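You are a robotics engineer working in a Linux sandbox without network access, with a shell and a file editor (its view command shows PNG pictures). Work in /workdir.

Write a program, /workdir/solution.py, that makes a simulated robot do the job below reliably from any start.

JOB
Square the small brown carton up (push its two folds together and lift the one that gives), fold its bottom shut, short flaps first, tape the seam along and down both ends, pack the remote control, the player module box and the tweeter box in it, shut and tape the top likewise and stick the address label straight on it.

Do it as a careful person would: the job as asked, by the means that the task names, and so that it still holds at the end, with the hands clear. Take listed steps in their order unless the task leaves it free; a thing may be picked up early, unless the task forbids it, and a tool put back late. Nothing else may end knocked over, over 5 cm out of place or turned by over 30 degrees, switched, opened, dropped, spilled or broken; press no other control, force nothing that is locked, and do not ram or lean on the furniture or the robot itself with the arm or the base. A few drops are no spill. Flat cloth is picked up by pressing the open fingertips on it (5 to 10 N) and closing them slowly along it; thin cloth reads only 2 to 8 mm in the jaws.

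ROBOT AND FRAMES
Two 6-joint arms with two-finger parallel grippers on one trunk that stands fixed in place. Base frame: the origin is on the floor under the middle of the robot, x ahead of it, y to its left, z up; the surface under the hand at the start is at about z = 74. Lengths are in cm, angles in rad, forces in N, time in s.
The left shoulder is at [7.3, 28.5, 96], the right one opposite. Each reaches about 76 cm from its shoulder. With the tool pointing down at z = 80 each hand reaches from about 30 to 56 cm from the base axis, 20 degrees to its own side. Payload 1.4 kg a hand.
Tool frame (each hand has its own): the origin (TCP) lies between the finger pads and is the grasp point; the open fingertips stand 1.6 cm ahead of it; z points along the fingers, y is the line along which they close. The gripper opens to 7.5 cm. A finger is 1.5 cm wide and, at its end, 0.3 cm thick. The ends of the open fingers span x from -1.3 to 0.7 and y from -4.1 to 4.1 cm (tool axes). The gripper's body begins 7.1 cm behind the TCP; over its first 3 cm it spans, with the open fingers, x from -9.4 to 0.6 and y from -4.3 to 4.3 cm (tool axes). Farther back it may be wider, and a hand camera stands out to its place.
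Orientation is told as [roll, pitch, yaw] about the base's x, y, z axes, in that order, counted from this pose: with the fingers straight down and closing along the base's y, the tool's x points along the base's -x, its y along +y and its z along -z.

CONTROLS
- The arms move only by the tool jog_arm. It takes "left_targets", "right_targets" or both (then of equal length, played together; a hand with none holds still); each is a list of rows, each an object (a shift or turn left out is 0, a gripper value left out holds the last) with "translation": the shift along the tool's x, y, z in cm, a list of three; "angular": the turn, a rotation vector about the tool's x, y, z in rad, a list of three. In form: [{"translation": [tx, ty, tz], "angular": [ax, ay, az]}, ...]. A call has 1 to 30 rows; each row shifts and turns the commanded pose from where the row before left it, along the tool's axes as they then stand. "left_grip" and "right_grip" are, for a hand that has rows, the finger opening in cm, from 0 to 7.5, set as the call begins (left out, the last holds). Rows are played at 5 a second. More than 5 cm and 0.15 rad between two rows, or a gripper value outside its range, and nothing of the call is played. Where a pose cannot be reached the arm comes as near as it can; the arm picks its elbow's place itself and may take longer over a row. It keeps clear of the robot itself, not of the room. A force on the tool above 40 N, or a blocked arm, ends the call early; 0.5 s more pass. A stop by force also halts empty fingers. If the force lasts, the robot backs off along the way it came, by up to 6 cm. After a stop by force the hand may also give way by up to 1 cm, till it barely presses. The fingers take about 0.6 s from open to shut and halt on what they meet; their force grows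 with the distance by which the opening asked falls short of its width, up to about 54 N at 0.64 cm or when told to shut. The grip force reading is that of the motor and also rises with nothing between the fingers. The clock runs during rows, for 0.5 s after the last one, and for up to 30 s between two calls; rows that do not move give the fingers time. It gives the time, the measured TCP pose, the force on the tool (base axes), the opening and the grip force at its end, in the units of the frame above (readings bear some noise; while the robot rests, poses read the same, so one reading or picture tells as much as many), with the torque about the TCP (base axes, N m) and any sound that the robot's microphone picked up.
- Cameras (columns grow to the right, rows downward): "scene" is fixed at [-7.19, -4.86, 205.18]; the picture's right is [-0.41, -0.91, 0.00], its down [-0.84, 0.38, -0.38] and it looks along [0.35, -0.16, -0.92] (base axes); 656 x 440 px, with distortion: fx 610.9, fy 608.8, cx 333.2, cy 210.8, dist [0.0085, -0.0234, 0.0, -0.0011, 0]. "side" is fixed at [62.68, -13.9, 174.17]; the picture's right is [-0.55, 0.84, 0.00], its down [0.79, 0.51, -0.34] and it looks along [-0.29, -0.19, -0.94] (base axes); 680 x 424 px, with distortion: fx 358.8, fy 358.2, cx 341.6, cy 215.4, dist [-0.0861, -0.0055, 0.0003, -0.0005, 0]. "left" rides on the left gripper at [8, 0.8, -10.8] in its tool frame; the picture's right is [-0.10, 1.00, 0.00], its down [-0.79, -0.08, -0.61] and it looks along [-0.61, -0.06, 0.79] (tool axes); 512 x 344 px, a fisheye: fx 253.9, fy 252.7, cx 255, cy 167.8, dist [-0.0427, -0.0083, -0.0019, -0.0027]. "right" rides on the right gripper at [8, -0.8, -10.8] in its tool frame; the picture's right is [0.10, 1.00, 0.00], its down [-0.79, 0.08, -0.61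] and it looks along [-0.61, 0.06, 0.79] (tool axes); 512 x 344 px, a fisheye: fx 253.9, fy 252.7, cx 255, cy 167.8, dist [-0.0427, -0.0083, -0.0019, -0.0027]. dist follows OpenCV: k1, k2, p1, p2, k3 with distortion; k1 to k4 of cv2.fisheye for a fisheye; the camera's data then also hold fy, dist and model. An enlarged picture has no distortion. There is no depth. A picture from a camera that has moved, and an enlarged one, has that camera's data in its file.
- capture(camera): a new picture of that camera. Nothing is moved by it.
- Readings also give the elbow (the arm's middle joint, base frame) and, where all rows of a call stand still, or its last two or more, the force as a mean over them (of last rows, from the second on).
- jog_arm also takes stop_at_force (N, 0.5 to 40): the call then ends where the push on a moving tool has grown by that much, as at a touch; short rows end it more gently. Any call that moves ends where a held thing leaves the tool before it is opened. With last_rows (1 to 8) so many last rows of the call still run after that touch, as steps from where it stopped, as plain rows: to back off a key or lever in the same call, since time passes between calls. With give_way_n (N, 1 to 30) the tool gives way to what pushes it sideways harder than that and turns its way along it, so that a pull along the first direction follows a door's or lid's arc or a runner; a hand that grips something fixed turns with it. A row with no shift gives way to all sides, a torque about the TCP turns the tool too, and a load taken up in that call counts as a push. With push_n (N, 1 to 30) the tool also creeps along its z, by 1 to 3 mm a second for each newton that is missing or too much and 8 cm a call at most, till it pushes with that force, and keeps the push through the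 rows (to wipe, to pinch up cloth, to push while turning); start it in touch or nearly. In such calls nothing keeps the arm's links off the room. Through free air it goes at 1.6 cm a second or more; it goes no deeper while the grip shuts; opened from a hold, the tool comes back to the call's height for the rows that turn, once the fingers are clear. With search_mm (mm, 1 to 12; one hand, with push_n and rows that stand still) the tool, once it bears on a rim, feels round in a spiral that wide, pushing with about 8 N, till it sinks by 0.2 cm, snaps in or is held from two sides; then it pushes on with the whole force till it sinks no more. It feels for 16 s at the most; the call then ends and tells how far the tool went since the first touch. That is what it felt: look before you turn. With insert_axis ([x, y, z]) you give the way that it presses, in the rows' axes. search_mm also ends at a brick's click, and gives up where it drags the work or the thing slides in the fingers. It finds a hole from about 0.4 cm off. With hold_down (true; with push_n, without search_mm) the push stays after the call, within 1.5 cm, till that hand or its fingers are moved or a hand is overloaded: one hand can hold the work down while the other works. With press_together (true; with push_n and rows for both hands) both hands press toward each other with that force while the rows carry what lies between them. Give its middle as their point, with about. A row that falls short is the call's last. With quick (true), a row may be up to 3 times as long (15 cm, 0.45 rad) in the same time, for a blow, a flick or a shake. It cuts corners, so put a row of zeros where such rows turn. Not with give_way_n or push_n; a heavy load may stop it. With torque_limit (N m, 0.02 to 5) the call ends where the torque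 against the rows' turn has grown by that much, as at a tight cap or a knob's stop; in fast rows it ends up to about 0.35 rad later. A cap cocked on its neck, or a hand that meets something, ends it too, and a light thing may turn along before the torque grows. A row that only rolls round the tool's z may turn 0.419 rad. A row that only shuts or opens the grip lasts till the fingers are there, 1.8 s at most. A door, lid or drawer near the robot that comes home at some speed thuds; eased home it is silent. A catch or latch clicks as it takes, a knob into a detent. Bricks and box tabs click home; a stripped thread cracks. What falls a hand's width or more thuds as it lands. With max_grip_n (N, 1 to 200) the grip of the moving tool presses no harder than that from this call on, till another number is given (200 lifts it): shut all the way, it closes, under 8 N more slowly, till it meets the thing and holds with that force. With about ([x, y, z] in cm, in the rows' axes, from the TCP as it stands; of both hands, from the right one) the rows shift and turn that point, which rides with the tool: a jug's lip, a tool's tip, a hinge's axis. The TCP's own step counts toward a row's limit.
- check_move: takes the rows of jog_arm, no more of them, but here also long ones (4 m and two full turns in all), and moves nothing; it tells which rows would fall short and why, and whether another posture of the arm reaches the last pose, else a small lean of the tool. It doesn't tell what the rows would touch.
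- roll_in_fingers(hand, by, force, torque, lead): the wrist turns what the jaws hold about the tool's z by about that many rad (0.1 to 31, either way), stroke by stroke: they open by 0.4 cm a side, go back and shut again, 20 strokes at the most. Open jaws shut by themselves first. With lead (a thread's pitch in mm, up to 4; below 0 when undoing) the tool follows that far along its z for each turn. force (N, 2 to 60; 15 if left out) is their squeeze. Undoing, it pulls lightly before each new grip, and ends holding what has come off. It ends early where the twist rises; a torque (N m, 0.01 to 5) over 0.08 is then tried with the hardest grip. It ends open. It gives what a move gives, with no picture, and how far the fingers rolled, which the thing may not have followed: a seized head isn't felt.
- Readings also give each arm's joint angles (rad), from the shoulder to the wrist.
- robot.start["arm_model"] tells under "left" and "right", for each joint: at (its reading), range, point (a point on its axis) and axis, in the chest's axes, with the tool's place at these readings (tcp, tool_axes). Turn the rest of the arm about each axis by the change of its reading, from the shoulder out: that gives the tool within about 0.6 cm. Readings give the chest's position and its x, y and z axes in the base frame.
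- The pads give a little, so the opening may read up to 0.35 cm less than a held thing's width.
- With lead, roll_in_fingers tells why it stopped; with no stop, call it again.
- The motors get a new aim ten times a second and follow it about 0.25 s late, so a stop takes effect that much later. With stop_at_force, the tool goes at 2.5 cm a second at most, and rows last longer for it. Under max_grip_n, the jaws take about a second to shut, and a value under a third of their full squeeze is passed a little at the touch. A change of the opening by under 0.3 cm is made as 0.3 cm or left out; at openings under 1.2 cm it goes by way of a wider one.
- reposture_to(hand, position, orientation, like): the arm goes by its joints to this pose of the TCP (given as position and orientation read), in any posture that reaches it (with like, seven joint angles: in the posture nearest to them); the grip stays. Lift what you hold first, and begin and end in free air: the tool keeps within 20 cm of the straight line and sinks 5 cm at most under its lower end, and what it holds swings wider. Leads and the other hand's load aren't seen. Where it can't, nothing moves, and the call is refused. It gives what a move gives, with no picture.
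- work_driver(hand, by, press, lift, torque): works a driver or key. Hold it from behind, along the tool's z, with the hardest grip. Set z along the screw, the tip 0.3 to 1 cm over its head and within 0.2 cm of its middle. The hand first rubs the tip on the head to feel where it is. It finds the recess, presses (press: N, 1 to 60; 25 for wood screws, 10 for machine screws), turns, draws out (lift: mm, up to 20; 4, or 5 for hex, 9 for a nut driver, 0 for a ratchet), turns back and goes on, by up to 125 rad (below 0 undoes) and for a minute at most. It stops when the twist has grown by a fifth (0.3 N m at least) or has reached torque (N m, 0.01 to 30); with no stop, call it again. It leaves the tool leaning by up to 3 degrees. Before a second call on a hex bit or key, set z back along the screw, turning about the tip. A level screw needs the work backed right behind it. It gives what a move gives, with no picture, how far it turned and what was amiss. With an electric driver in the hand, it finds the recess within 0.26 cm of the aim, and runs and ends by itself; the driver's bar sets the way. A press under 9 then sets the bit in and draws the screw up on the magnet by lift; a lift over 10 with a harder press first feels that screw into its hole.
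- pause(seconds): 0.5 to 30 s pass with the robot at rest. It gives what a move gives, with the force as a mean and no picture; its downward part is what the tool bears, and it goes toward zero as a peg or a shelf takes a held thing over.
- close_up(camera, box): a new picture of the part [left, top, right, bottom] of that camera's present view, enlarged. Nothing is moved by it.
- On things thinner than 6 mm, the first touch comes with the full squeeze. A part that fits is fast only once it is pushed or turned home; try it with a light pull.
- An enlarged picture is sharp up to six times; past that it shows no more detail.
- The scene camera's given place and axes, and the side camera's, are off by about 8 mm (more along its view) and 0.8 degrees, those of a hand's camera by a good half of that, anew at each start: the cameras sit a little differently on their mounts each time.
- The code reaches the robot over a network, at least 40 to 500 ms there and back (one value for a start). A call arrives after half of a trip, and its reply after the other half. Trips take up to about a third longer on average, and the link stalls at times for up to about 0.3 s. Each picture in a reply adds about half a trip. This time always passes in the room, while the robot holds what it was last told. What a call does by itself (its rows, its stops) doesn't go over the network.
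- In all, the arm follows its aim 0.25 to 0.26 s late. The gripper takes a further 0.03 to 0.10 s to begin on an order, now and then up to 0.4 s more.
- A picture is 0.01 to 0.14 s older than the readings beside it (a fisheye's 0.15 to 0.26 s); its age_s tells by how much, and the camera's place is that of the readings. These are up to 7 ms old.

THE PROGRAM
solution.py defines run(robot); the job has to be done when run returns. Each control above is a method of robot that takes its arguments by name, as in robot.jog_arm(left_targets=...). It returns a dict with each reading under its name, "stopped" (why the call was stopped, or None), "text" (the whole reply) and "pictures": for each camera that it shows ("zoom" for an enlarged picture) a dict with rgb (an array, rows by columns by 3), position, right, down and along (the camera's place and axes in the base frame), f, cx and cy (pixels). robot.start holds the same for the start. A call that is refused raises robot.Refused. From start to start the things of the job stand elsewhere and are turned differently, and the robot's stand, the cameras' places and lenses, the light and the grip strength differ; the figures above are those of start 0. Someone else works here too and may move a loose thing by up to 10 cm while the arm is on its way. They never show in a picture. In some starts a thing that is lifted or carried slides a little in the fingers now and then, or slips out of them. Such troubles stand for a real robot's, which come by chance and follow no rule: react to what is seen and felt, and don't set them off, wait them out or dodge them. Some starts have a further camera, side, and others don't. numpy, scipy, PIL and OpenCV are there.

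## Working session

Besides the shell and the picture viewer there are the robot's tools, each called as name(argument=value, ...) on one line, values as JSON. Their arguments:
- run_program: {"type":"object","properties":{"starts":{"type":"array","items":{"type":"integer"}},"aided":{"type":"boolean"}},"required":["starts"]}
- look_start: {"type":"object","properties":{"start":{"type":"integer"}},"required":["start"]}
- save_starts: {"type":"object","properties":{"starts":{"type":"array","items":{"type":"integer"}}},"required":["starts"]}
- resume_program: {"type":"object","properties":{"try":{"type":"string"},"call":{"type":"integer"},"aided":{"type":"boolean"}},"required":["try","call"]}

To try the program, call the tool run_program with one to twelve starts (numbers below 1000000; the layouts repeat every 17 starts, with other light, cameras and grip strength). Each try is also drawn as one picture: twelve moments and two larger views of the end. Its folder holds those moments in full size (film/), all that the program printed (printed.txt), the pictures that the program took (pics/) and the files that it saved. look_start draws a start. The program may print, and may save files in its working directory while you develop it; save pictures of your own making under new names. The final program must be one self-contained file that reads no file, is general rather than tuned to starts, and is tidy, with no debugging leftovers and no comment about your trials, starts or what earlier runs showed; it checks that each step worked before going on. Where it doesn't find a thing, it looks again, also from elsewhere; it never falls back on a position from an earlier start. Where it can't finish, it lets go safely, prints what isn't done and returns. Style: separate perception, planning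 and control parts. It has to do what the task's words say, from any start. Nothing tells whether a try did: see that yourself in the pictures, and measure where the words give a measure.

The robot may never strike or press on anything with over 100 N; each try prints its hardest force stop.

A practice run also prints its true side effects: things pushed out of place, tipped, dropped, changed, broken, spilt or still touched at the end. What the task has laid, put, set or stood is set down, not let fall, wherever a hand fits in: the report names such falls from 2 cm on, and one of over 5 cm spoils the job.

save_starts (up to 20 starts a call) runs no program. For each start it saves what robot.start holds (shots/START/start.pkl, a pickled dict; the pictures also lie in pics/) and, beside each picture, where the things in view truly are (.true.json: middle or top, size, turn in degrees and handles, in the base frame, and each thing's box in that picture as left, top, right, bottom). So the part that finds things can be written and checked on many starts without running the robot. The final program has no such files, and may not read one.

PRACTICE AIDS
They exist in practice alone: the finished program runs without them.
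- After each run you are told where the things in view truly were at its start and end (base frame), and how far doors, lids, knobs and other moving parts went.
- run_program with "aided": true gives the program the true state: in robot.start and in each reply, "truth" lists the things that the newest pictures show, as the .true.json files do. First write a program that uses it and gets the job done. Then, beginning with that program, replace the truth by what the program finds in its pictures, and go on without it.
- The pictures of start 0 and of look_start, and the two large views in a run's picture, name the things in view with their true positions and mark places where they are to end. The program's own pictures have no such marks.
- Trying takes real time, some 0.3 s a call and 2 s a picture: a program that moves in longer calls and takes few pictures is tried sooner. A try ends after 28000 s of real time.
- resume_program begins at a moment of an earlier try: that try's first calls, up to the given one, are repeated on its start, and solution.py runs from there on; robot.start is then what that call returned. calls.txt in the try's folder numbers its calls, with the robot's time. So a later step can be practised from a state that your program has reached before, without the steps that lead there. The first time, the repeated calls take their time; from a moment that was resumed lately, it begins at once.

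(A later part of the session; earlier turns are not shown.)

run_program(starts=[103,106,200,201,202,209,211,212,214,215,216,206], aided=true)

```text
start 103: the program ran to its end; ended at 1430 s after 969 calls; force stops 1, the hardest at 40 N; side effects: none; picture: runs/081_start103/film.png
truly, at the start (base frame, cm): remote control middle [50.0, -16.0, 74.9], turned -176.0 degrees; small brown carton inside top [29.7, -10.9, 81.3], turned -137.0 degrees; player module box middle [51.9, 10.0, 75.4], turned -178.0 degrees; tweeter box middle [55.0, -4.6, 75.8], turned 89.0 degrees; address label middle [65.9, -10.6, 81.5], turned -131.0 degrees; small brown carton back top flap middle [28.1, -29.6, 75.1], turned to 0.0 degrees (shut 90.0, open 0.0); small brown carton left bottom flap middle [29.4, -6.1, 74.8], turned to 0.0 degrees (shut 90.0, open 0.0); small brown carton front top flap middle [38.3, -20.1, 74.2], turned to 0.0 degrees (shut 90.0, open 0.0); small brown carton front bottom flap middle [26.9, -7.8, 74.2], turned to 0.0 degrees (shut 90.0, open 0.0); small brown carton left top flap middle [40.3, -17.7, 74.8], turned to 0.0 degrees (shut 90.0, open 0.0); small brown carton back wall middle [22.4, -23.5, 75.1], turned to 178.0 degrees (shut 90.0, open 0.0); carton leaflet middle [52.9, -49.6, 87.3], turned -133.0 degrees; small brown carton left wall middle [34.8, -11.9, 74.8], turned to 2.0 degrees (shut 90.0, open 0.0); small brown carton back bottom flap middle [16.7, -17.4, 75.1], turned to 0.0 degrees (shut 90.0, open 0.0); label feeder middle [68.4, -12.8, 77.7], turned -131.0 degrees; red tape gun middle [8.0, -56.3, 76.9], turned -34.0 degrees
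truly, at the end (base frame, cm): small brown carton middle [47.1, -13.8, 79.0], turned -91.0 degrees; address label middle [36.3, -13.6, 84.0], turned -179.0 degrees; small brown carton back top flap middle [36.3, -13.7, 83.8], turned to 90.3 degrees (shut 90.0, open 0.0); small brown carton right top flap middle [39.8, -20.3, 83.4], turned to 90.0 degrees (shut 90.0, open 0.0); small brown carton front top flap middle [43.5, -13.7, 83.8], turned to 90.3 degrees (shut 90.0, open 0.0); small brown carton back wall middle [32.7, -13.6, 79.0], turned to 90.6 degrees (shut 90.0, open 0.0); small brown carton left top flap middle [40.1, -7.1, 83.4], turned to 90.0 degrees (shut 90.0, open 0.0); small brown carton right wall middle [39.7, -23.9, 79.0], turned to 89.4 degrees (shut 90.0, open 0.0); small brown carton back bottom flap middle [36.3, -13.7, 74.2], turned to 90.0 degrees (shut 90.0, open 0.0); small brown carton left wall middle [40.1, -3.5, 79.0], turned to 89.4 degrees (shut 90.0, open 0.0); carton leaflet middle [52.9, -49.6, 87.3], turned -133.0 degrees
truly, parts that move: small brown carton back top flap turns from 90 (shut) to 0 (open) degrees: 0 at the start, -12.5 to 90.4 on the way, 90.3 at the end; small brown carton left bottom flap turns from 90 (shut) to 0 (open) degrees: 0 at the start, 0 to 125.1 on the way, 89.7 at the end; small brown carton front top flap turns from 90 (shut) to 0 (open) degrees: 0 at the start, -1.6 to 90.3 on the way, 90.3 at the end; small brown carton front bottom flap turns from 90 (shut) to 0 (open) degrees: 0 at the start, -1.5 to 90.4 on the way, 90 at the end; small brown carton left top flap turns from 90 (shut) to 0 (open) degrees: 0 at the start, 0 to 119.7 on the way, 90 at the end; small brown carton back wall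 turns from 90 (shut) to 0 (open) degrees: 178 at the start, 45 to 178 on the way, 90.6 at the end; small brown carton left wall turns from 90 (shut) to 0 (open) degrees: 2 at the start, 2 to 135 on the way, 89.4 at the end; small brown carton back bottom flap turns from 90 (shut) to 0 (open) degrees: 0 at the start, -11.2 to 90.4 on the way, 90 at the end

start 106: the program ran to its end; ended at 1394 s after 944 calls; force stops 0; side effects: none; picture: runs/081_start106/film.png
truly, at the start (base frame, cm): remote control middle [50.0, 3.1, 74.9], turned -156.0 degrees; small brown carton inside top [36.3, -20.4, 81.3], turned -128.0 degrees; player module box middle [59.2, 7.9, 75.4], turned -39.0 degrees; tweeter box middle [36.0, -0.9, 75.8], turned -93.0 degrees; address label middle [64.8, -4.7, 81.5], turned -103.0 degrees; small brown carton back bottom flap middle [24.5, -28.9, 75.1], turned to 0.0 degrees (shut 90.0, open 0.0); small brown carton back wall middle [31.1, -34.0, 75.1], turned to 178.0 degrees (shut 90.0, open 0.0); small brown carton front bottom flap middle [33.0, -17.8, 74.2], turned to 0.0 degrees (shut 90.0, open 0.0); small brown carton right bottom flap middle [22.9, -31.5, 74.4], turned to -0.0 degrees (shut 90.0, open 0.0); small brown carton left bottom flap middle [35.2, -15.7, 74.8], turned to 0.0 degrees (shut 90.0, open 0.0); small brown carton right wall middle [29.3, -36.4, 74.4], turned to 2.0 degrees (shut 90.0, open 0.0); small brown carton left wall middle [41.5, -20.6, 74.8], turned to 2.0 degrees (shut 90.0, open 0.0); small brown carton back top flap middle [37.8, -39.1, 75.1], turned to 0.0 degrees (shut 90.0, open 0.0); small brown carton front top flap middle [46.3, -28.1, 74.2], turned to 0.0 degrees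 (shut 90.0, open 0.0); small brown carton right top flap middle [35.6, -41.3, 74.4], turned to -0.0 degrees (shut 90.0, open 0.0); small brown carton left top flap middle [47.8, -25.4, 74.8], turned to 0.0 degrees (shut 90.0, open 0.0)
truly, at the end (base frame, cm): small brown carton middle [45.5, -22.4, 79.0], turned -93.0 degrees; address label middle [35.1, -21.6, 84.0], turned 179.0 degrees; small brown carton back top flap middle [34.7, -21.9, 83.8], turned to 90.3 degrees (shut 90.0, open 0.0); small brown carton right top flap middle [38.0, -28.7, 83.4], turned to 90.0 degrees (shut 90.0, open 0.0); small brown carton front top flap middle [41.9, -22.2, 83.8], turned to 90.3 degrees (shut 90.0, open 0.0); small brown carton back wall middle [31.1, -21.8, 79.0], turned to 90.5 degrees (shut 90.0, open 0.0); small brown carton left top flap middle [38.6, -15.5, 83.4], turned to 90.0 degrees (shut 90.0, open 0.0); small brown carton right wall middle [37.8, -32.2, 79.0], turned to 89.5 degrees (shut 90.0, open 0.0); small brown carton left wall middle [38.8, -11.9, 79.0], turned to 89.5 degrees (shut 90.0, open 0.0); red tape gun middle [11.3, -53.7, 76.9], turned -1.0 degrees; carton leaflet middle [58.2, -46.1, 87.3], turned -136.0 degrees
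truly, parts that move: small brown carton back bottom flap turns from 90 (shut) to 0 (open) degrees: 0 at the start, -10.1 to 90.4 on the way, 90 at the end; small brown carton back wall turns from 90 (shut) to 0 (open) degrees: 178 at the start, 45 to 178 on the way, 90.5 at the end; small brown carton front bottom flap turns from 90 (shut) to 0 (open) degrees: 0 at the start, -0.9 to 90.4 on the way, 90 at the end; small brown carton right bottom flap turns from 90 (shut) to 0 (open) degrees: -0 at the start, -0.9 to 122.5 on the way, 89.7 at the end; small brown carton left bottom flap turns from 90 (shut) to 0 (open) degrees: 0 at the start, -0.6 to 130.1 on the way, 89.7 at the end; small brown carton right wall turns from 90 (shut) to 0 (open) degrees: 2 at the start, 2 to 135 on the way, 89.5 at the end; small brown carton left wall turns from 90 (shut) to 0 (open) degrees: 2 at the start, 2 to 135 on the way, 89.5 at the end; small brown carton back top flap turns from 90 (shut) to 0 (open) degrees: 0 at the start, -11.5 to 90.4 on the way, 90.3 at the end

start 200: the program ran to its end; ended at 1250 s after 963 calls; force stops 0; side effects: none; picture: runs/081_start200/film.png
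truly, at the start (base frame, cm): remote control middle [49.3, -3.3, 74.9], turned 35.0 degrees; small brown carton inside top [38.9, -20.3, 81.3], turned -116.0 degrees; player module box middle [54.9, 6.9, 75.4], turned 176.0 degrees; tweeter box middle [67.2, 10.1, 75.8], turned -76.0 degrees; address label middle [70.3, -0.8, 81.5], turned -118.0 degrees; small brown carton back bottom flap middle [29.1, -31.1, 75.1], turned to 0.0 degrees (shut 90.0, open 0.0); small brown carton front bottom flap middle [35.2, -18.5, 74.2], turned to 0.0 degrees (shut 90.0, open 0.0); small brown carton left bottom flap middle [36.8, -15.9, 74.8], turned to 0.0 degrees (shut 90.0, open 0.0); small brown carton back wall middle [36.6, -34.7, 75.1], turned to 178.0 degrees (shut 90.0, open 0.0); small brown carton right bottom flap middle [28.1, -34.0, 74.4], turned to -0.0 degrees (shut 90.0, open 0.0); small brown carton left wall middle [44.0, -19.4, 74.8], turned to 2.0 degrees (shut 90.0, open 0.0); small brown carton right wall middle [35.3, -37.5, 74.4], turned to 2.0 degrees (shut 90.0, open 0.0); small brown carton back top flap middle [44.2, -38.4, 75.1], turned to 0.0 degrees (shut 90.0, open 0.0); small brown carton left top flap middle [51.2, -22.9, 74.8], turned to 0.0 degrees (shut 90.0, open 0.0); small brown carton front top flap middle [50.3, -25.8, 74.2], turned to 0.0 degrees (shut 90.0, open 0.0); small brown carton right top flap middle [42.5, -40.9, 74.4], turned to -0.0 degrees (shut 90.0, open 0.0)
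truly, at the end (base frame, cm): small brown carton middle [47.0, -18.4, 79.0], turned -97.0 degrees; address label middle [36.3, -17.1, 84.0], turned 174.0 degrees; small brown carton back top flap middle [36.2, -17.3, 83.8], turned to 90.3 degrees (shut 90.0, open 0.0); small brown carton right top flap middle [39.0, -24.2, 83.4], turned to 90.0 degrees (shut 90.0, open 0.0); small brown carton front top flap middle [43.5, -17.9, 83.8], turned to 90.2 degrees (shut 90.0, open 0.0); small brown carton back wall middle [32.7, -16.8, 79.0], turned to 91.1 degrees (shut 90.0, open 0.0); small brown carton left top flap middle [40.7, -11.0, 83.4], turned to 90.0 degrees (shut 90.0, open 0.0); small brown carton right wall middle [38.6, -27.7, 79.0], turned to 88.9 degrees (shut 90.0, open 0.0); small brown carton left wall middle [41.1, -7.5, 79.0], turned to 88.9 degrees (shut 90.0, open 0.0); red tape gun middle [18.6, -51.7, 76.9], turned 8.0 degrees; carton leaflet middle [52.1, -55.2, 87.3], turned -125.0 degrees
truly, parts that move: small brown carton back bottom flap turns from 90 (shut) to 0 (open) degrees: 0 at the start, -11.6 to 90.4 on the way, 90 at the end; small brown carton front bottom flap turns from 90 (shut) to 0 (open) degrees: 0 at the start, -0.7 to 90.4 on the way, 90 at the end; small brown carton left bottom flap turns from 90 (shut) to 0 (open) degrees: 0 at the start, 0 to 127.8 on the way, 89.7 at the end; small brown carton back wall turns from 90 (shut) to 0 (open) degrees: 178 at the start, 45 to 178 on the way, 91.1 at the end; small brown carton right bottom flap turns from 90 (shut) to 0 (open) degrees: -0 at the start, -0 to 121.4 on the way, 89.7 at the end; small brown carton left wall turns from 90 (shut) to 0 (open) degrees: 2 at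 the start, 2 to 135 on the way, 88.9 at the end; small brown carton right wall turns from 90 (shut) to 0 (open) degrees: 2 at the start, 2 to 135 on the way, 88.9 at the end; small brown carton back top flap turns from 90 (shut) to 0 (open) degrees: 0 at the start, -11.3 to 90.4 on the way, 90.3 at the end

start 201: the program ran to its end; ended at 1666 s after 1032 calls; force stops 0; side effects: none; picture: runs/081_start201/film.png
truly, at the start (base frame, cm): remote control middle [44.6, -6.1, 74.9], turned 78.0 degrees; small brown carton inside top [34.0, -22.9, 81.3], turned -165.0 degrees; player module box middle [53.2, 7.0, 75.4], turned 43.0 degrees; tweeter box middle [56.1, -20.3, 75.8], turned 43.0 degrees; address label middle [67.5, -22.4, 81.5], turned -108.0 degrees; small brown carton back wall middle [21.6, -30.6, 75.1], turned to 178.0 degrees (shut 90.0, open 0.0); small brown carton back bottom flap middle [19.4, -22.5, 75.1], turned to 0.0 degrees (shut 90.0, open 0.0); small brown carton left wall middle [38.0, -26.1, 74.8], turned to 2.0 degrees (shut 90.0, open 0.0); small brown carton back top flap middle [23.8, -38.7, 75.1], turned to 0.0 degrees (shut 90.0, open 0.0); small brown carton front bottom flap middle [32.9, -18.8, 74.2], turned to 0.0 degrees (shut 90.0, open 0.0); small brown carton left bottom flap middle [35.9, -18.4, 74.8], turned to 0.0 degrees (shut 90.0, open 0.0); small brown carton right bottom flap middle [16.6, -23.7, 74.4], turned to -0.0 degrees (shut 90.0, open 0.0); small brown carton front top flap middle [37.3, -35.0, 74.2], turned to 0.0 degrees (shut 90.0, open 0.0); small brown carton left top flap middle [40.1, -33.8, 74.8], turned to 0.0 degrees (shut 90.0, open 0.0); small brown carton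 right top flap middle [20.8, -39.1, 74.4], turned to -0.0 degrees (shut 90.0, open 0.0); carton leaflet middle [52.1, -55.7, 87.3], turned -130.0 degrees
truly, at the end (base frame, cm): small brown carton middle [40.9, -18.0, 79.0], turned -93.0 degrees; address label middle [30.4, -18.2, 84.0], turned -4.0 degrees; small brown carton back top flap middle [30.1, -17.6, 83.8], turned to 90.3 degrees (shut 90.0, open 0.0); small brown carton right top flap middle [33.4, -24.3, 83.4], turned to 90.0 degrees (shut 90.0, open 0.0); small brown carton back wall middle [26.6, -17.4, 79.0], turned to 90.9 degrees (shut 90.0, open 0.0); small brown carton left top flap middle [34.1, -11.1, 83.4], turned to 90.0 degrees (shut 90.0, open 0.0); small brown carton front top flap middle [37.4, -17.8, 83.8], turned to 90.3 degrees (shut 90.0, open 0.0); small brown carton right wall middle [33.2, -27.9, 79.0], turned to 89.1 degrees (shut 90.0, open 0.0); small brown carton left wall middle [34.3, -7.5, 79.0], turned to 89.1 degrees (shut 90.0, open 0.0)
truly, parts that move: small brown carton back wall turns from 90 (shut) to 0 (open) degrees: 178 at the start, 45 to 178 on the way, 90.9 at the end; small brown carton back bottom flap turns from 90 (shut) to 0 (open) degrees: 0 at the start, -11.8 to 90.4 on the way, 90 at the end; small brown carton left wall turns from 90 (shut) to 0 (open) degrees: 2 at the start, 2 to 135 on the way, 89.1 at the end; small brown carton back top flap turns from 90 (shut) to 0 (open) degrees: 0 at the start, -12 to 90.4 on the way, 90.3 at the end; small brown carton front bottom flap turns from 90 (shut) to 0 (open) degrees: 0 at the start, -1.1 to 90.4 on the way, 90 at the end; small brown carton left bottom flap turns from 90 (shut) to 0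 (open) degrees: 0 at the start, 0 to 128.7 on the way, 89.7 at the end; small brown carton right bottom flap turns from 90 (shut) to 0 (open) degrees: -0 at the start, -0 to 120.9 on the way, 89.7 at the end; small brown carton front top flap turns from 90 (shut) to 0 (open) degrees: 0 at the start, -0.7 to 90.3 on the way, 90.3 at the end

start 202: the program ran to its end; ended at 1895 s after 997 calls; force stops 0; side effects: none; picture: runs/081_start202/film.png
truly, at the start (base frame, cm): small brown carton middle [25.0, -25.4, 74.2], turned -127.0 degrees; remote control middle [37.1, -13.5, 74.9], turned -136.0 degrees; small brown carton inside top [21.7, -22.8, 81.3], turned -127.0 degrees; player module box middle [29.7, -3.7, 75.4], turned -137.0 degrees; tweeter box middle [42.3, -5.2, 75.8], turned -125.0 degrees; address label middle [49.8, -10.9, 81.5], turned -142.0 degrees; small brown carton left bottom flap middle [20.5, -18.2, 74.8], turned to 0.0 degrees (shut 90.0, open 0.0); small brown carton left top flap middle [33.2, -27.8, 74.8], turned to 0.0 degrees (shut 90.0, open 0.0); small brown carton front top flap middle [31.7, -30.4, 74.2], turned to 0.0 degrees (shut 90.0, open 0.0); small brown carton back top flap middle [23.3, -41.6, 75.1], turned to 0.0 degrees (shut 90.0, open 0.0); small brown carton left wall middle [26.8, -23.0, 74.8], turned to 2.0 degrees (shut 90.0, open 0.0); small brown carton front bottom flap middle [18.3, -20.3, 74.2], turned to 0.0 degrees (shut 90.0, open 0.0); small brown carton back wall middle [16.6, -36.6, 75.1], turned to 178.0 degrees (shut 90.0, open 0.0); carton leaflet middle [31.6, -58.6, 87.3], turned -139.0 degrees; label feeder middle [51.8, -13.5, 77.7], turned -142.0 degrees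; small brown carton back bottom flap middle [9.9, -31.5, 75.1], turned to 0.0 degrees (shut 90.0, open 0.0)
truly, at the end (base frame, cm): small brown carton middle [41.1, -21.9, 79.0], turned -91.0 degrees; address label middle [30.6, -21.7, 84.0], turned -179.0 degrees; small brown carton back top flap middle [30.3, -21.9, 83.8], turned to 90.3 degrees (shut 90.0, open 0.0); small brown carton right top flap middle [33.8, -28.5, 83.4], turned to 90.0 degrees (shut 90.0, open 0.0); small brown carton back wall middle [26.8, -21.9, 79.0], turned to 90.9 degrees (shut 90.0, open 0.0); small brown carton front top flap middle [37.6, -21.8, 83.8], turned to 90.3 degrees (shut 90.0, open 0.0); small brown carton left top flap middle [34.1, -15.3, 83.4], turned to 90.0 degrees (shut 90.0, open 0.0); small brown carton right wall middle [33.8, -32.1, 79.0], turned to 89.1 degrees (shut 90.0, open 0.0); small brown carton left wall middle [34.1, -11.7, 79.0], turned to 89.1 degrees (shut 90.0, open 0.0); carton leaflet middle [31.6, -58.6, 87.3], turned -139.0 degrees; label feeder middle [51.8, -13.5, 77.7], turned -142.0 degrees; red tape gun middle [-3.2, -50.9, 76.9], turned 8.0 degrees
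truly, parts that move: small brown carton left bottom flap turns from 90 (shut) to 0 (open) degrees: 0 at the start, -0.1 to 130.2 on the way, 89.7 at the end; small brown carton left top flap turns from 90 (shut) to 0 (open) degrees: 0 at the start, 0 to 117.4 on the way, 90 at the end; small brown carton front top flap turns from 90 (shut) to 0 (open) degrees: 0 at the start, -1.5 to 90.4 on the way, 90.3 at the end; small brown carton back top flap turns from 90 (shut) to 0 (open) degrees: 0 at the start, -9.2 to 90.4 on the way, 90.3 at the end; small brown carton left wall turns from 90 (shut) to 0 (open) degrees: 2 at the start, 2 to 135 on the way, 89.1 at the end; small brown carton front bottom flap turns from 90 (shut) to 0 (open) degrees: 0 at the start, -0.5 to 90.3 on the way, 90 at the end; small brown carton back wall turns from 90 (shut) to 0 (open) degrees: 178 at the start, 45 to 178 on the way, 90.9 at the end; small brown carton back bottom flap turns from 90 (shut) to 0 (open) degrees: 0 at the start, -6.5 to 90.4 on the way, 90 at the end

start 209: the program ran to its end; ended at 1365 s after 989 calls; force stops 0; side effects: none; picture: runs/081_start209/film.png
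truly, at the start (base frame, cm): remote control middle [47.7, -1.6, 74.9], turned 30.0 degrees; small brown carton inside top [29.1, -7.1, 81.3], turned -149.0 degrees; player module box middle [47.4, 18.5, 75.4], turned -122.0 degrees; tweeter box middle [51.8, 6.8, 75.8], turned -21.0 degrees; address label middle [66.7, 1.8, 81.5], turned -153.0 degrees; small brown carton left wall middle [33.9, -9.1, 74.8], turned to 2.0 degrees (shut 90.0, open 0.0); small brown carton left top flap middle [38.0, -16.0, 74.8], turned to 0.0 degrees (shut 90.0, open 0.0); small brown carton front top flap middle [35.6, -17.8, 74.2], turned to 0.0 degrees (shut 90.0, open 0.0); small brown carton left bottom flap middle [29.7, -2.3, 74.8], turned to 0.0 degrees (shut 90.0, open 0.0); small brown carton front bottom flap middle [27.0, -3.5, 74.2], turned to 0.0 degrees (shut 90.0, open 0.0); small brown carton back wall middle [19.3, -17.9, 75.1], turned to 178.0 degrees (shut 90.0, open 0.0); small brown carton back top flap middle [23.7, -25.1, 75.1], turned to 0.0 degrees (shut 90.0, open 0.0); small brown carton back bottom flap middle [15.0, -10.7, 75.1], turned to 0.0 degrees (shut 90.0, open 0.0); carton leaflet middle [50.0, -35.8, 87.3], turned -128.0 degrees; label feeder middle [68.2, -1.1, 77.7], turned -153.0 degrees
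truly, at the end (base frame, cm): small brown carton middle [43.1, -11.7, 79.0], turned -88.0 degrees; address label middle [38.7, -12.1, 84.0], turned -180.0 degrees; small brown carton back top flap middle [32.3, -12.1, 83.8], turned to 90.3 degrees (shut 90.0, open 0.0); small brown carton right top flap middle [36.2, -18.6, 83.4], turned to 90.0 degrees (shut 90.0, open 0.0); small brown carton front top flap middle [39.6, -11.8, 83.8], turned to 90.3 degrees (shut 90.0, open 0.0); small brown carton back wall middle [28.8, -12.2, 79.0], turned to 90.4 degrees (shut 90.0, open 0.0); small brown carton left top flap middle [35.7, -5.3, 83.4], turned to 90.0 degrees (shut 90.0, open 0.0); small brown carton right wall middle [36.3, -22.1, 79.0], turned to 89.6 degrees (shut 90.0, open 0.0); small brown carton left wall middle [35.6, -1.8, 79.0], turned to 89.6 degrees (shut 90.0, open 0.0); carton leaflet middle [50.0, -35.8, 87.3], turned -128.0 degrees
truly, parts that move: small brown carton left wall turns from 90 (shut) to 0 (open) degrees: 2 at the start, 2 to 135 on the way, 89.6 at the end; small brown carton left top flap turns from 90 (shut) to 0 (open) degrees: 0 at the start, 0 to 119.3 on the way, 90 at the end; small brown carton front top flap turns from 90 (shut) to 0 (open) degrees: 0 at the start, -0.4 to 90.4 on the way, 90.3 at the end; small brown carton left bottom flap turns from 90 (shut) to 0 (open) degrees: 0 at the start, 0 to 128 on the way, 89.7 at the end; small brown carton front bottom flap turns from 90 (shut) to 0 (open) degrees: 0 at the start, -0.7 to 90.4 on the way, 90 at the end; small brown carton back wall turns from 90 (shut) to 0 (open) degrees: 178 at the start, 45 to 178 on the way, 90.4 at the end; small brown carton back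 top flap turns from 90 (shut) to 0 (open) degrees: 0 at the start, -12.2 to 90.3 on the way, 90.3 at the end; small brown carton back bottom flap turns from 90 (shut) to 0 (open) degrees: 0 at the start, -13 to 90.4 on the way, 90 at the end

start 211: the program ran to its end; ended at 1478 s after 1038 calls; force stops 0; side effects: none; picture: runs/081_start211/film.png
truly, at the start (base frame, cm): small brown carton middle [23.8, -21.7, 74.2], turned -123.0 degrees; remote control middle [48.5, -17.2, 74.9], turned -143.0 degrees; small brown carton inside top [20.3, -19.4, 81.3], turned -123.0 degrees; player module box middle [49.4, 7.7, 75.4], turned -43.0 degrees; tweeter box middle [33.3, -6.3, 75.8], turned 35.0 degrees; address label middle [52.7, -6.1, 81.5], turned -136.0 degrees; small brown carton left top flap middle [32.2, -23.6, 74.8], turned to 0.0 degrees (shut 90.0, open 0.0); small brown carton front top flap middle [30.9, -26.3, 74.2], turned to 0.0 degrees (shut 90.0, open 0.0); carton leaflet middle [50.6, -45.7, 87.3], turned -127.0 degrees; small brown carton left bottom flap middle [18.8, -14.9, 74.8], turned to 0.0 degrees (shut 90.0, open 0.0); small brown carton back top flap middle [23.2, -38.0, 75.1], turned to 0.0 degrees (shut 90.0, open 0.0); small brown carton left wall middle [25.5, -19.2, 74.8], turned to 2.0 degrees (shut 90.0, open 0.0); small brown carton front bottom flap middle [16.8, -17.2, 74.2], turned to 0.0 degrees (shut 90.0, open 0.0); small brown carton back wall middle [16.2, -33.5, 75.1], turned to 178.0 degrees (shut 90.0, open 0.0); label feeder middle [55.0, -8.5, 77.7], turned -136.0 degrees; small brown carton back bottom flap middle [9.2, -28.9, 75.1], turned to 0.0 degrees (shut 90.0, open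 0.0)
truly, at the end (base frame, cm): small brown carton middle [45.3, -22.6, 79.0], turned -98.0 degrees; address label middle [35.0, -21.1, 84.0], turned 174.0 degrees; small brown carton back top flap middle [34.6, -21.3, 83.8], turned to 90.3 degrees (shut 90.0, open 0.0); small brown carton right top flap middle [37.3, -28.2, 83.4], turned to 90.0 degrees (shut 90.0, open 0.0); small brown carton front top flap middle [41.8, -22.1, 83.8], turned to 90.3 degrees (shut 90.0, open 0.0); small brown carton back wall middle [31.1, -20.8, 79.0], turned to 90.5 degrees (shut 90.0, open 0.0); small brown carton left top flap middle [39.1, -15.1, 83.4], turned to 90.0 degrees (shut 90.0, open 0.0); small brown carton right wall middle [36.9, -31.8, 79.0], turned to 89.5 degrees (shut 90.0, open 0.0); small brown carton left wall middle [39.5, -11.6, 79.0], turned to 89.5 degrees (shut 90.0, open 0.0); carton leaflet middle [50.7, -45.8, 87.3], turned -127.0 degrees; label feeder middle [55.0, -8.5, 77.7], turned -136.0 degrees
truly, parts that move: small brown carton left top flap turns from 90 (shut) to 0 (open) degrees: 0 at the start, -1 to 117.3 on the way, 90 at the end; small brown carton front top flap turns from 90 (shut) to 0 (open) degrees: 0 at the start, -2 to 90.4 on the way, 90.3 at the end; small brown carton left bottom flap turns from 90 (shut) to 0 (open) degrees: 0 at the start, -0.8 to 128.8 on the way, 89.7 at the end; small brown carton back top flap turns from 90 (shut) to 0 (open) degrees: 0 at the start, -12.1 to 90.3 on the way, 90.3 at the end; small brown carton left wall turns from 90 (shut) to 0 (open) degrees: 2 at the start, 2 to 135 on the way, 89.5 at the end; small brown carton front bottom flap turns from 90 (shut) to 0 (open) degrees: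 0 at the start, 0 to 90.3 on the way, 90 at the end; small brown carton back wall turns from 90 (shut) to 0 (open) degrees: 178 at the start, 45 to 178 on the way, 90.5 at the end; small brown carton back bottom flap turns from 90 (shut) to 0 (open) degrees: 0 at the start, -10.4 to 90.4 on the way, 90 at the end

start 212: the program ran to its end; ended at 1641 s after 1005 calls; force stops 0; side effects: none; picture: runs/081_start212/film.png
truly, at the start (base frame, cm): small brown carton middle [35.5, -28.4, 74.2], turned -150.0 degrees; remote control middle [42.3, 6.7, 74.9], turned 12.0 degrees; small brown carton inside top [33.4, -24.7, 81.3], turned -150.0 degrees; player module box middle [31.7, -5.5, 75.4], turned -50.0 degrees; tweeter box middle [48.3, -6.5, 75.8], turned -124.0 degrees; address label middle [56.2, -11.2, 81.5], turned -117.0 degrees; small brown carton back top flap middle [27.5, -42.6, 75.1], turned to 0.0 degrees (shut 90.0, open 0.0); small brown carton front top flap middle [39.6, -35.7, 74.2], turned to 0.0 degrees (shut 90.0, open 0.0); small brown carton left top flap middle [42.0, -33.8, 74.8], turned to 0.0 degrees (shut 90.0, open 0.0); small brown carton back wall middle [23.3, -35.3, 75.1], turned to 178.0 degrees (shut 90.0, open 0.0); small brown carton left wall middle [38.1, -26.9, 74.8], turned to 2.0 degrees (shut 90.0, open 0.0); small brown carton right top flap middle [24.7, -43.7, 74.4], turned to -0.0 degrees (shut 90.0, open 0.0); carton leaflet middle [43.5, -59.0, 87.3], turned -128.0 degrees; small brown carton back bottom flap middle [19.2, -28.0, 75.1], turned to 0.0 degrees (shut 90.0, open 0.0); small brown carton front bottom flap middle [31.3, -21.1, 74.2], turned to 0.0 degrees (shut 90.0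, open 0.0); small brown carton left bottom flap middle [34.1, -19.9, 74.8], turned to 0.0 degrees (shut 90.0, open 0.0)
truly, at the end (base frame, cm): small brown carton middle [43.4, -18.5, 79.0], turned -93.0 degrees; address label middle [32.6, -17.4, 84.0], turned 179.0 degrees; small brown carton back top flap middle [32.7, -17.9, 83.8], turned to 90.3 degrees (shut 90.0, open 0.0); small brown carton right top flap middle [35.9, -24.7, 83.4], turned to 90.0 degrees (shut 90.0, open 0.0); small brown carton front top flap middle [39.9, -18.3, 83.8], turned to 90.3 degrees (shut 90.0, open 0.0); small brown carton back wall middle [29.1, -17.7, 79.0], turned to 90.1 degrees (shut 90.0, open 0.0); small brown carton left top flap middle [36.6, -11.5, 83.4], turned to 90.0 degrees (shut 90.0, open 0.0); small brown carton right wall middle [35.7, -28.2, 79.0], turned to 89.9 degrees (shut 90.0, open 0.0); small brown carton left wall middle [36.8, -7.9, 79.0], turned to 89.9 degrees (shut 90.0, open 0.0); label feeder middle [59.1, -12.7, 77.7], turned -117.0 degrees; red tape gun middle [5.8, -53.2, 76.9], turned -7.0 degrees; carton leaflet middle [43.5, -59.0, 87.3], turned -128.0 degrees
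truly, parts that move: small brown carton back top flap turns from 90 (shut) to 0 (open) degrees: 0 at the start, -11.6 to 90.4 on the way, 90.3 at the end; small brown carton front top flap turns from 90 (shut) to 0 (open) degrees: 0 at the start, -1.5 to 90.3 on the way, 90.3 at the end; small brown carton left top flap turns from 90 (shut) to 0 (open) degrees: 0 at the start, 0 to 106.8 on the way, 90 at the end; small brown carton back wall turns from 90 (shut) to 0 (open) degrees: 178 at the start, 45 to 178 on the way, 90.1 at the end; small brown carton left wall turns from 90 (shut) to 0 (open) degrees: 2 at the start, 2 to 135 on the way, 89.9 at the end; small brown carton right top flap turns from 90 (shut) to 0 (open) degrees: -0 at the start, -0.1 to 129.6 on the way, 90 at the end; small brown carton back bottom flap turns from 90 (shut) to 0 (open) degrees: 0 at the start, -10.8 to 90.4 on the way, 90 at the end; small brown carton front bottom flap turns from 90 (shut) to 0 (open) degrees: 0 at the start, -1.4 to 90.4 on the way, 90 at the end

start 214: the program ran to its end; ended at 1421 s after 1035 calls; force stops 0; side effects: none; picture: runs/081_start214/film.png
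truly, at the start (base frame, cm): remote control middle [37.9, -3.1, 74.9], turned -157.0 degrees; small brown carton inside top [30.7, -19.4, 81.3], turned -132.0 degrees; player module box middle [41.9, 11.6, 75.4], turned -128.0 degrees; tweeter box middle [58.4, 5.3, 75.8], turned 177.0 degrees; address label middle [67.4, -4.8, 81.5], turned -148.0 degrees; small brown carton back wall middle [24.5, -32.6, 75.1], turned to 178.0 degrees (shut 90.0, open 0.0); small brown carton left wall middle [35.8, -19.9, 74.8], turned to 2.0 degrees (shut 90.0, open 0.0); small brown carton back bottom flap middle [18.2, -27.0, 75.1], turned to 0.0 degrees (shut 90.0, open 0.0); small brown carton back top flap middle [30.7, -38.2, 75.1], turned to 0.0 degrees (shut 90.0, open 0.0); small brown carton front bottom flap middle [27.6, -16.6, 74.2], turned to 0.0 degrees (shut 90.0, open 0.0); small brown carton left bottom flap middle [29.9, -14.6, 74.8], turned to 0.0 degrees (shut 90.0, open 0.0); small brown carton front top flap middle [40.0, -27.8, 74.2], turned to 0.0 degrees (shut 90.0, open 0.0); small brown carton left top flap middle [41.8, -25.3, 74.8], turned to 0.0 degrees (shut 90.0, open 0.0); carton leaflet middle [58.6, -45.5, 87.3], turned -125.0 degrees; red tape gun middle [16.3, -58.5, 76.9], turned -50.0 degrees
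truly, at the end (base frame, cm): small brown carton middle [47.3, -13.8, 79.0], turned -91.0 degrees; address label middle [43.0, -13.7, 84.0], turned 178.0 degrees; small brown carton back top flap middle [36.5, -13.8, 83.8], turned to 90.3 degrees (shut 90.0, open 0.0); small brown carton right top flap middle [40.0, -20.4, 83.4], turned to 90.0 degrees (shut 90.0, open 0.0); small brown carton front top flap middle [43.7, -13.8, 83.8], turned to 90.3 degrees (shut 90.0, open 0.0); small brown carton back wall middle [32.9, -13.8, 79.0], turned to 90.8 degrees (shut 90.0, open 0.0); small brown carton left top flap middle [40.2, -7.2, 83.4], turned to 90.0 degrees (shut 90.0, open 0.0); small brown carton right wall middle [39.9, -24.0, 79.0], turned to 89.2 degrees (shut 90.0, open 0.0); small brown carton left wall middle [40.2, -3.6, 79.0], turned to 89.2 degrees (shut 90.0, open 0.0); carton leaflet middle [58.6, -45.5, 87.3], turned -125.0 degrees
truly, parts that move: small brown carton back wall turns from 90 (shut) to 0 (open) degrees: 178 at the start, 45 to 178 on the way, 90.8 at the end; small brown carton left wall turns from 90 (shut) to 0 (open) degrees: 2 at the start, 2 to 135 on the way, 89.2 at the end; small brown carton back bottom flap turns from 90 (shut) to 0 (open) degrees: 0 at the start, -11.9 to 90.4 on the way, 90 at the end; small brown carton back top flap turns from 90 (shut) to 0 (open) degrees: 0 at the start, -12.7 to 90.4 on the way, 90.3 at the end; small brown carton front bottom flap turns from 90 (shut) to 0 (open) degrees: 0 at the start, -0.4 to 90.3 on the way, 90 at the end; small brown carton left bottom flap turns from 90 (shut) to 0 (open) degrees: 0 at the start, 0 to 121.4 on the way, 89.7 at the end; small brown carton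 front top flap turns from 90 (shut) to 0 (open) degrees: 0 at the start, 0 to 90.4 on the way, 90.3 at the end; small brown carton left top flap turns from 90 (shut) to 0 (open) degrees: 0 at the start, 0 to 117.8 on the way, 90 at the end

start 215: the program ran to its end; ended at 1296 s after 939 calls; force stops 0; side effects: none; picture: runs/081_start215/film.png
truly, at the start (base frame, cm): remote control middle [55.8, -10.2, 74.9], turned 41.0 degrees; small brown carton inside top [30.2, -15.6, 81.3], turned -138.0 degrees; player module box middle [39.9, -0.5, 75.4], turned 134.0 degrees; tweeter box middle [55.5, 10.3, 75.8], turned -46.0 degrees; address label middle [63.5, -2.1, 81.5], turned -119.0 degrees; small brown carton left wall middle [35.2, -16.7, 74.8], turned to 2.0 degrees (shut 90.0, open 0.0); small brown carton left top flap middle [40.6, -22.6, 74.8], turned to 0.0 degrees (shut 90.0, open 0.0); small brown carton front top flap middle [38.7, -24.9, 74.2], turned to 0.0 degrees (shut 90.0, open 0.0); small brown carton back wall middle [22.7, -28.2, 75.1], turned to 178.0 degrees (shut 90.0, open 0.0); small brown carton left bottom flap middle [29.8, -10.8, 74.8], turned to 0.0 degrees (shut 90.0, open 0.0); small brown carton front bottom flap middle [27.4, -12.5, 74.2], turned to 0.0 degrees (shut 90.0, open 0.0); small brown carton back top flap middle [28.3, -34.4, 75.1], turned to 0.0 degrees (shut 90.0, open 0.0); small brown carton back bottom flap middle [17.0, -22.0, 75.1], turned to 0.0 degrees (shut 90.0, open 0.0); label feeder middle [66.3, -3.7, 77.7], turned -119.0 degrees; carton leaflet middle [49.6, -54.7, 87.3], turned -124.0 degrees
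truly, at the end (base frame, cm): small brown carton middle [47.1, -13.7, 79.0], turned -90.0 degrees; address label middle [36.4, -13.4, 84.0], turned -178.0 degrees; small brown carton back top flap middle [36.3, -13.7, 83.8], turned to 90.3 degrees (shut 90.0, open 0.0); small brown carton right top flap middle [39.9, -20.3, 83.4], turned to 90.0 degrees (shut 90.0, open 0.0); small brown carton front top flap middle [43.5, -13.7, 83.8], turned to 90.3 degrees (shut 90.0, open 0.0); small brown carton back wall middle [32.7, -13.7, 79.0], turned to 90.4 degrees (shut 90.0, open 0.0); small brown carton left top flap middle [39.9, -7.1, 83.4], turned to 90.0 degrees (shut 90.0, open 0.0); small brown carton right wall middle [39.9, -23.9, 79.0], turned to 89.6 degrees (shut 90.0, open 0.0); small brown carton left wall middle [39.9, -3.5, 79.0], turned to 89.6 degrees (shut 90.0, open 0.0)
truly, parts that move: small brown carton left wall turns from 90 (shut) to 0 (open) degrees: 2 at the start, 2 to 135 on the way, 89.6 at the end; small brown carton left top flap turns from 90 (shut) to 0 (open) degrees: 0 at the start, 0 to 115.4 on the way, 90 at the end; small brown carton front top flap turns from 90 (shut) to 0 (open) degrees: 0 at the start, -0.4 to 90.4 on the way, 90.3 at the end; small brown carton back wall turns from 90 (shut) to 0 (open) degrees: 178 at the start, 45 to 178 on the way, 90.4 at the end; small brown carton left bottom flap turns from 90 (shut) to 0 (open) degrees: 0 at the start, 0 to 125.3 on the way, 89.7 at the end; small brown carton front bottom flap turns from 90 (shut) to 0 (open) degrees: 0 at the start, -0.5 to 90.3 on the way, 90 at the end; small brown carton back top flap turns from 90 (shut) to 0 (open) degrees: 0 at the start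, -12.4 to 90.3 on the way, 90.3 at the end; small brown carton back bottom flap turns from 90 (shut) to 0 (open) degrees: 0 at the start, -12.1 to 90.4 on the way, 90 at the end

start 216: the program ran to its end; ended at 1286 s after 972 calls; force stops 1, the hardest at 40 N; side effects: none; picture: runs/081_start216/film.png
truly, at the start (base frame, cm): small brown carton middle [49.6, 1.3, 74.2], turned -110.0 degrees; remote control middle [46.0, 34.4, 74.9], turned -169.0 degrees; small brown carton inside top [45.6, 2.7, 81.3], turned -110.0 degrees; player module box middle [35.8, 23.0, 75.4], turned 163.0 degrees; tweeter box middle [35.4, 35.7, 75.8], turned 145.0 degrees; address label middle [55.7, 22.3, 81.5], turned -79.0 degrees; small brown carton back bottom flap middle [37.0, -9.1, 75.1], turned to 0.0 degrees (shut 90.0, open 0.0); small brown carton right bottom flap middle [36.4, -12.1, 74.4], turned to -0.0 degrees (shut 90.0, open 0.0); small brown carton front bottom flap middle [41.7, 4.1, 74.2], turned to 0.0 degrees (shut 90.0, open 0.0); small brown carton back wall middle [44.9, -11.9, 75.1], turned to 178.0 degrees (shut 90.0, open 0.0); small brown carton left bottom flap middle [43.1, 6.8, 74.8], turned to 0.0 degrees (shut 90.0, open 0.0); small brown carton left wall middle [50.6, 4.1, 74.8], turned to 2.0 degrees (shut 90.0, open 0.0); small brown carton back top flap middle [52.8, -14.7, 75.1], turned to 0.0 degrees (shut 90.0, open 0.0); label feeder middle [58.9, 22.9, 77.7], turned -79.0 degrees; small brown carton front top flap middle [57.5, -1.5, 74.2], turned to 0.0 degrees (shut 90.0, open 0.0); small brown carton left top flap middle [58.2, 1.4, 74.8], turned to 0.0 degrees (shut 90.0, open 0.0)
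truly, at the end (base frame, cm): small brown carton middle [47.3, -15.9, 79.0], turned -88.0 degrees; address label middle [36.4, -15.9, 84.0], turned -178.0 degrees; small brown carton back top flap middle [36.5, -16.3, 83.8], turned to 90.3 degrees (shut 90.0, open 0.0); small brown carton right top flap middle [40.3, -22.8, 83.4], turned to 90.0 degrees (shut 90.0, open 0.0); small brown carton front top flap middle [43.7, -16.0, 83.8], turned to 90.3 degrees (shut 90.0, open 0.0); small brown carton back wall middle [32.9, -16.4, 79.0], turned to 90.3 degrees (shut 90.0, open 0.0); small brown carton left top flap middle [39.9, -9.5, 83.4], turned to 90.0 degrees (shut 90.0, open 0.0); small brown carton right wall middle [40.4, -26.3, 79.0], turned to 89.7 degrees (shut 90.0, open 0.0); small brown carton left wall middle [39.8, -6.0, 79.0], turned to 89.7 degrees (shut 90.0, open 0.0); red tape gun middle [36.4, -46.4, 76.9], turned 35.0 degrees
truly, parts that move: small brown carton back bottom flap turns from 90 (shut) to 0 (open) degrees: 0 at the start, -11.9 to 90.4 on the way, 90 at the end; small brown carton right bottom flap turns from 90 (shut) to 0 (open) degrees: -0 at the start, -0 to 117.3 on the way, 89.7 at the end; small brown carton front bottom flap turns from 90 (shut) to 0 (open) degrees: 0 at the start, -0.8 to 90.4 on the way, 90 at the end; small brown carton back wall turns from 90 (shut) to 0 (open) degrees: 178 at the start, 45 to 178 on the way, 90.3 at the end; small brown carton left bottom flap turns from 90 (shut) to 0 (open) degrees: 0 at the start, 0 to 128.4 on the way, 89.7 at the end; small brown carton left wall turns from 90 (shut) to 0 (open) degrees: 2 at the start, 2 to 135 on the way, 89.7 at the end; small brown carton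 back top flap turns from 90 (shut) to 0 (open) degrees: 0 at the start, -12 to 90.4 on the way, 90.3 at the end; small brown carton front top flap turns from 90 (shut) to 0 (open) degrees: 0 at the start, -1.6 to 90.3 on the way, 90.3 at the end

start 206: the program ran to its end; ended at 1523 s after 940 calls; force stops 0; side effects: none; picture: runs/081_start206/film.png
truly, at the start (base frame, cm): small brown carton middle [25.4, 3.5, 74.2], turned -82.0 degrees; remote control middle [48.9, 15.4, 74.9], turned 88.0 degrees; small brown carton inside top [21.2, 2.8, 81.3], turned -82.0 degrees; player module box middle [38.6, 40.5, 75.4], turned 109.0 degrees; tweeter box middle [31.4, 21.9, 75.8], turned 38.0 degrees; address label middle [48.4, 37.5, 81.5], turned -86.0 degrees; small brown carton left wall middle [25.0, 6.4, 74.8], turned to 2.0 degrees (shut 90.0, open 0.0); small brown carton left top flap middle [32.9, 7.6, 74.8], turned to 0.0 degrees (shut 90.0, open 0.0); small brown carton front top flap middle [33.7, 4.7, 74.2], turned to 0.0 degrees (shut 90.0, open 0.0); small brown carton left bottom flap middle [17.1, 5.3, 74.8], turned to 0.0 degrees (shut 90.0, open 0.0); small brown carton front bottom flap middle [17.1, 2.2, 74.2], turned to 0.0 degrees (shut 90.0, open 0.0); small brown carton back wall middle [27.4, -10.4, 75.1], turned to 178.0 degrees (shut 90.0, open 0.0); small brown carton back top flap middle [35.7, -9.2, 75.1], turned to 0.0 degrees (shut 90.0, open 0.0); small brown carton back bottom flap middle [19.2, -11.6, 75.1], turned to 0.0 degrees (shut 90.0, open 0.0); label feeder middle [51.7, 37.7, 77.7], turned -86.0 degrees; red tape gun middle [35.4, -36.9, 76.9], turned 6.0 degrees
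truly, at the end (base frame, cm): small brown carton middle [47.3, -13.9, 79.0], turned -92.0 degrees; address label middle [37.0, -13.4, 84.0], turned 177.0 degrees; small brown carton back top flap middle [36.5, -13.7, 83.8], turned to 90.3 degrees (shut 90.0, open 0.0); small brown carton right top flap middle [39.9, -20.4, 83.4], turned to 90.0 degrees (shut 90.0, open 0.0); small brown carton front top flap middle [43.7, -13.8, 83.8], turned to 90.3 degrees (shut 90.0, open 0.0); small brown carton back wall middle [32.9, -13.6, 79.0], turned to 90.8 degrees (shut 90.0, open 0.0); small brown carton left top flap middle [40.3, -7.1, 83.4], turned to 90.0 degrees (shut 90.0, open 0.0); small brown carton right wall middle [39.8, -23.9, 79.0], turned to 89.2 degrees (shut 90.0, open 0.0); small brown carton left wall middle [40.4, -3.6, 79.0], turned to 89.2 degrees (shut 90.0, open 0.0); red tape gun middle [27.7, -45.4, 76.9], turned 25.0 degrees; carton leaflet middle [68.9, -9.2, 87.3], turned -97.0 degrees
truly, parts that move: small brown carton left wall turns from 90 (shut) to 0 (open) degrees: 2 at the start, 2 to 135 on the way, 89.2 at the end; small brown carton left top flap turns from 90 (shut) to 0 (open) degrees: 0 at the start, 0 to 117.8 on the way, 90 at the end; small brown carton front top flap turns from 90 (shut) to 0 (open) degrees: 0 at the start, -1.4 to 90.3 on the way, 90.3 at the end; small brown carton left bottom flap turns from 90 (shut) to 0 (open) degrees: 0 at the start, 0 to 130.1 on the way, 89.7 at the end; small brown carton front bottom flap turns from 90 (shut) to 0 (open) degrees: 0 at the start, -0.6 to 90.4 on the way, 90 at the end; small brown carton back wall turns from 90 (shut) to 0 (open) degrees: 178 at the start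, 45 to 178 on the way, 90.8 at the end; small brown carton back top flap turns from 90 (shut) to 0 (open) degrees: 0 at the start, -12.2 to 90.4 on the way, 90.3 at the end; small brown carton back bottom flap turns from 90 (shut) to 0 (open) degrees: 0 at the start, -11.6 to 90.4 on the way, 90 at the end
```

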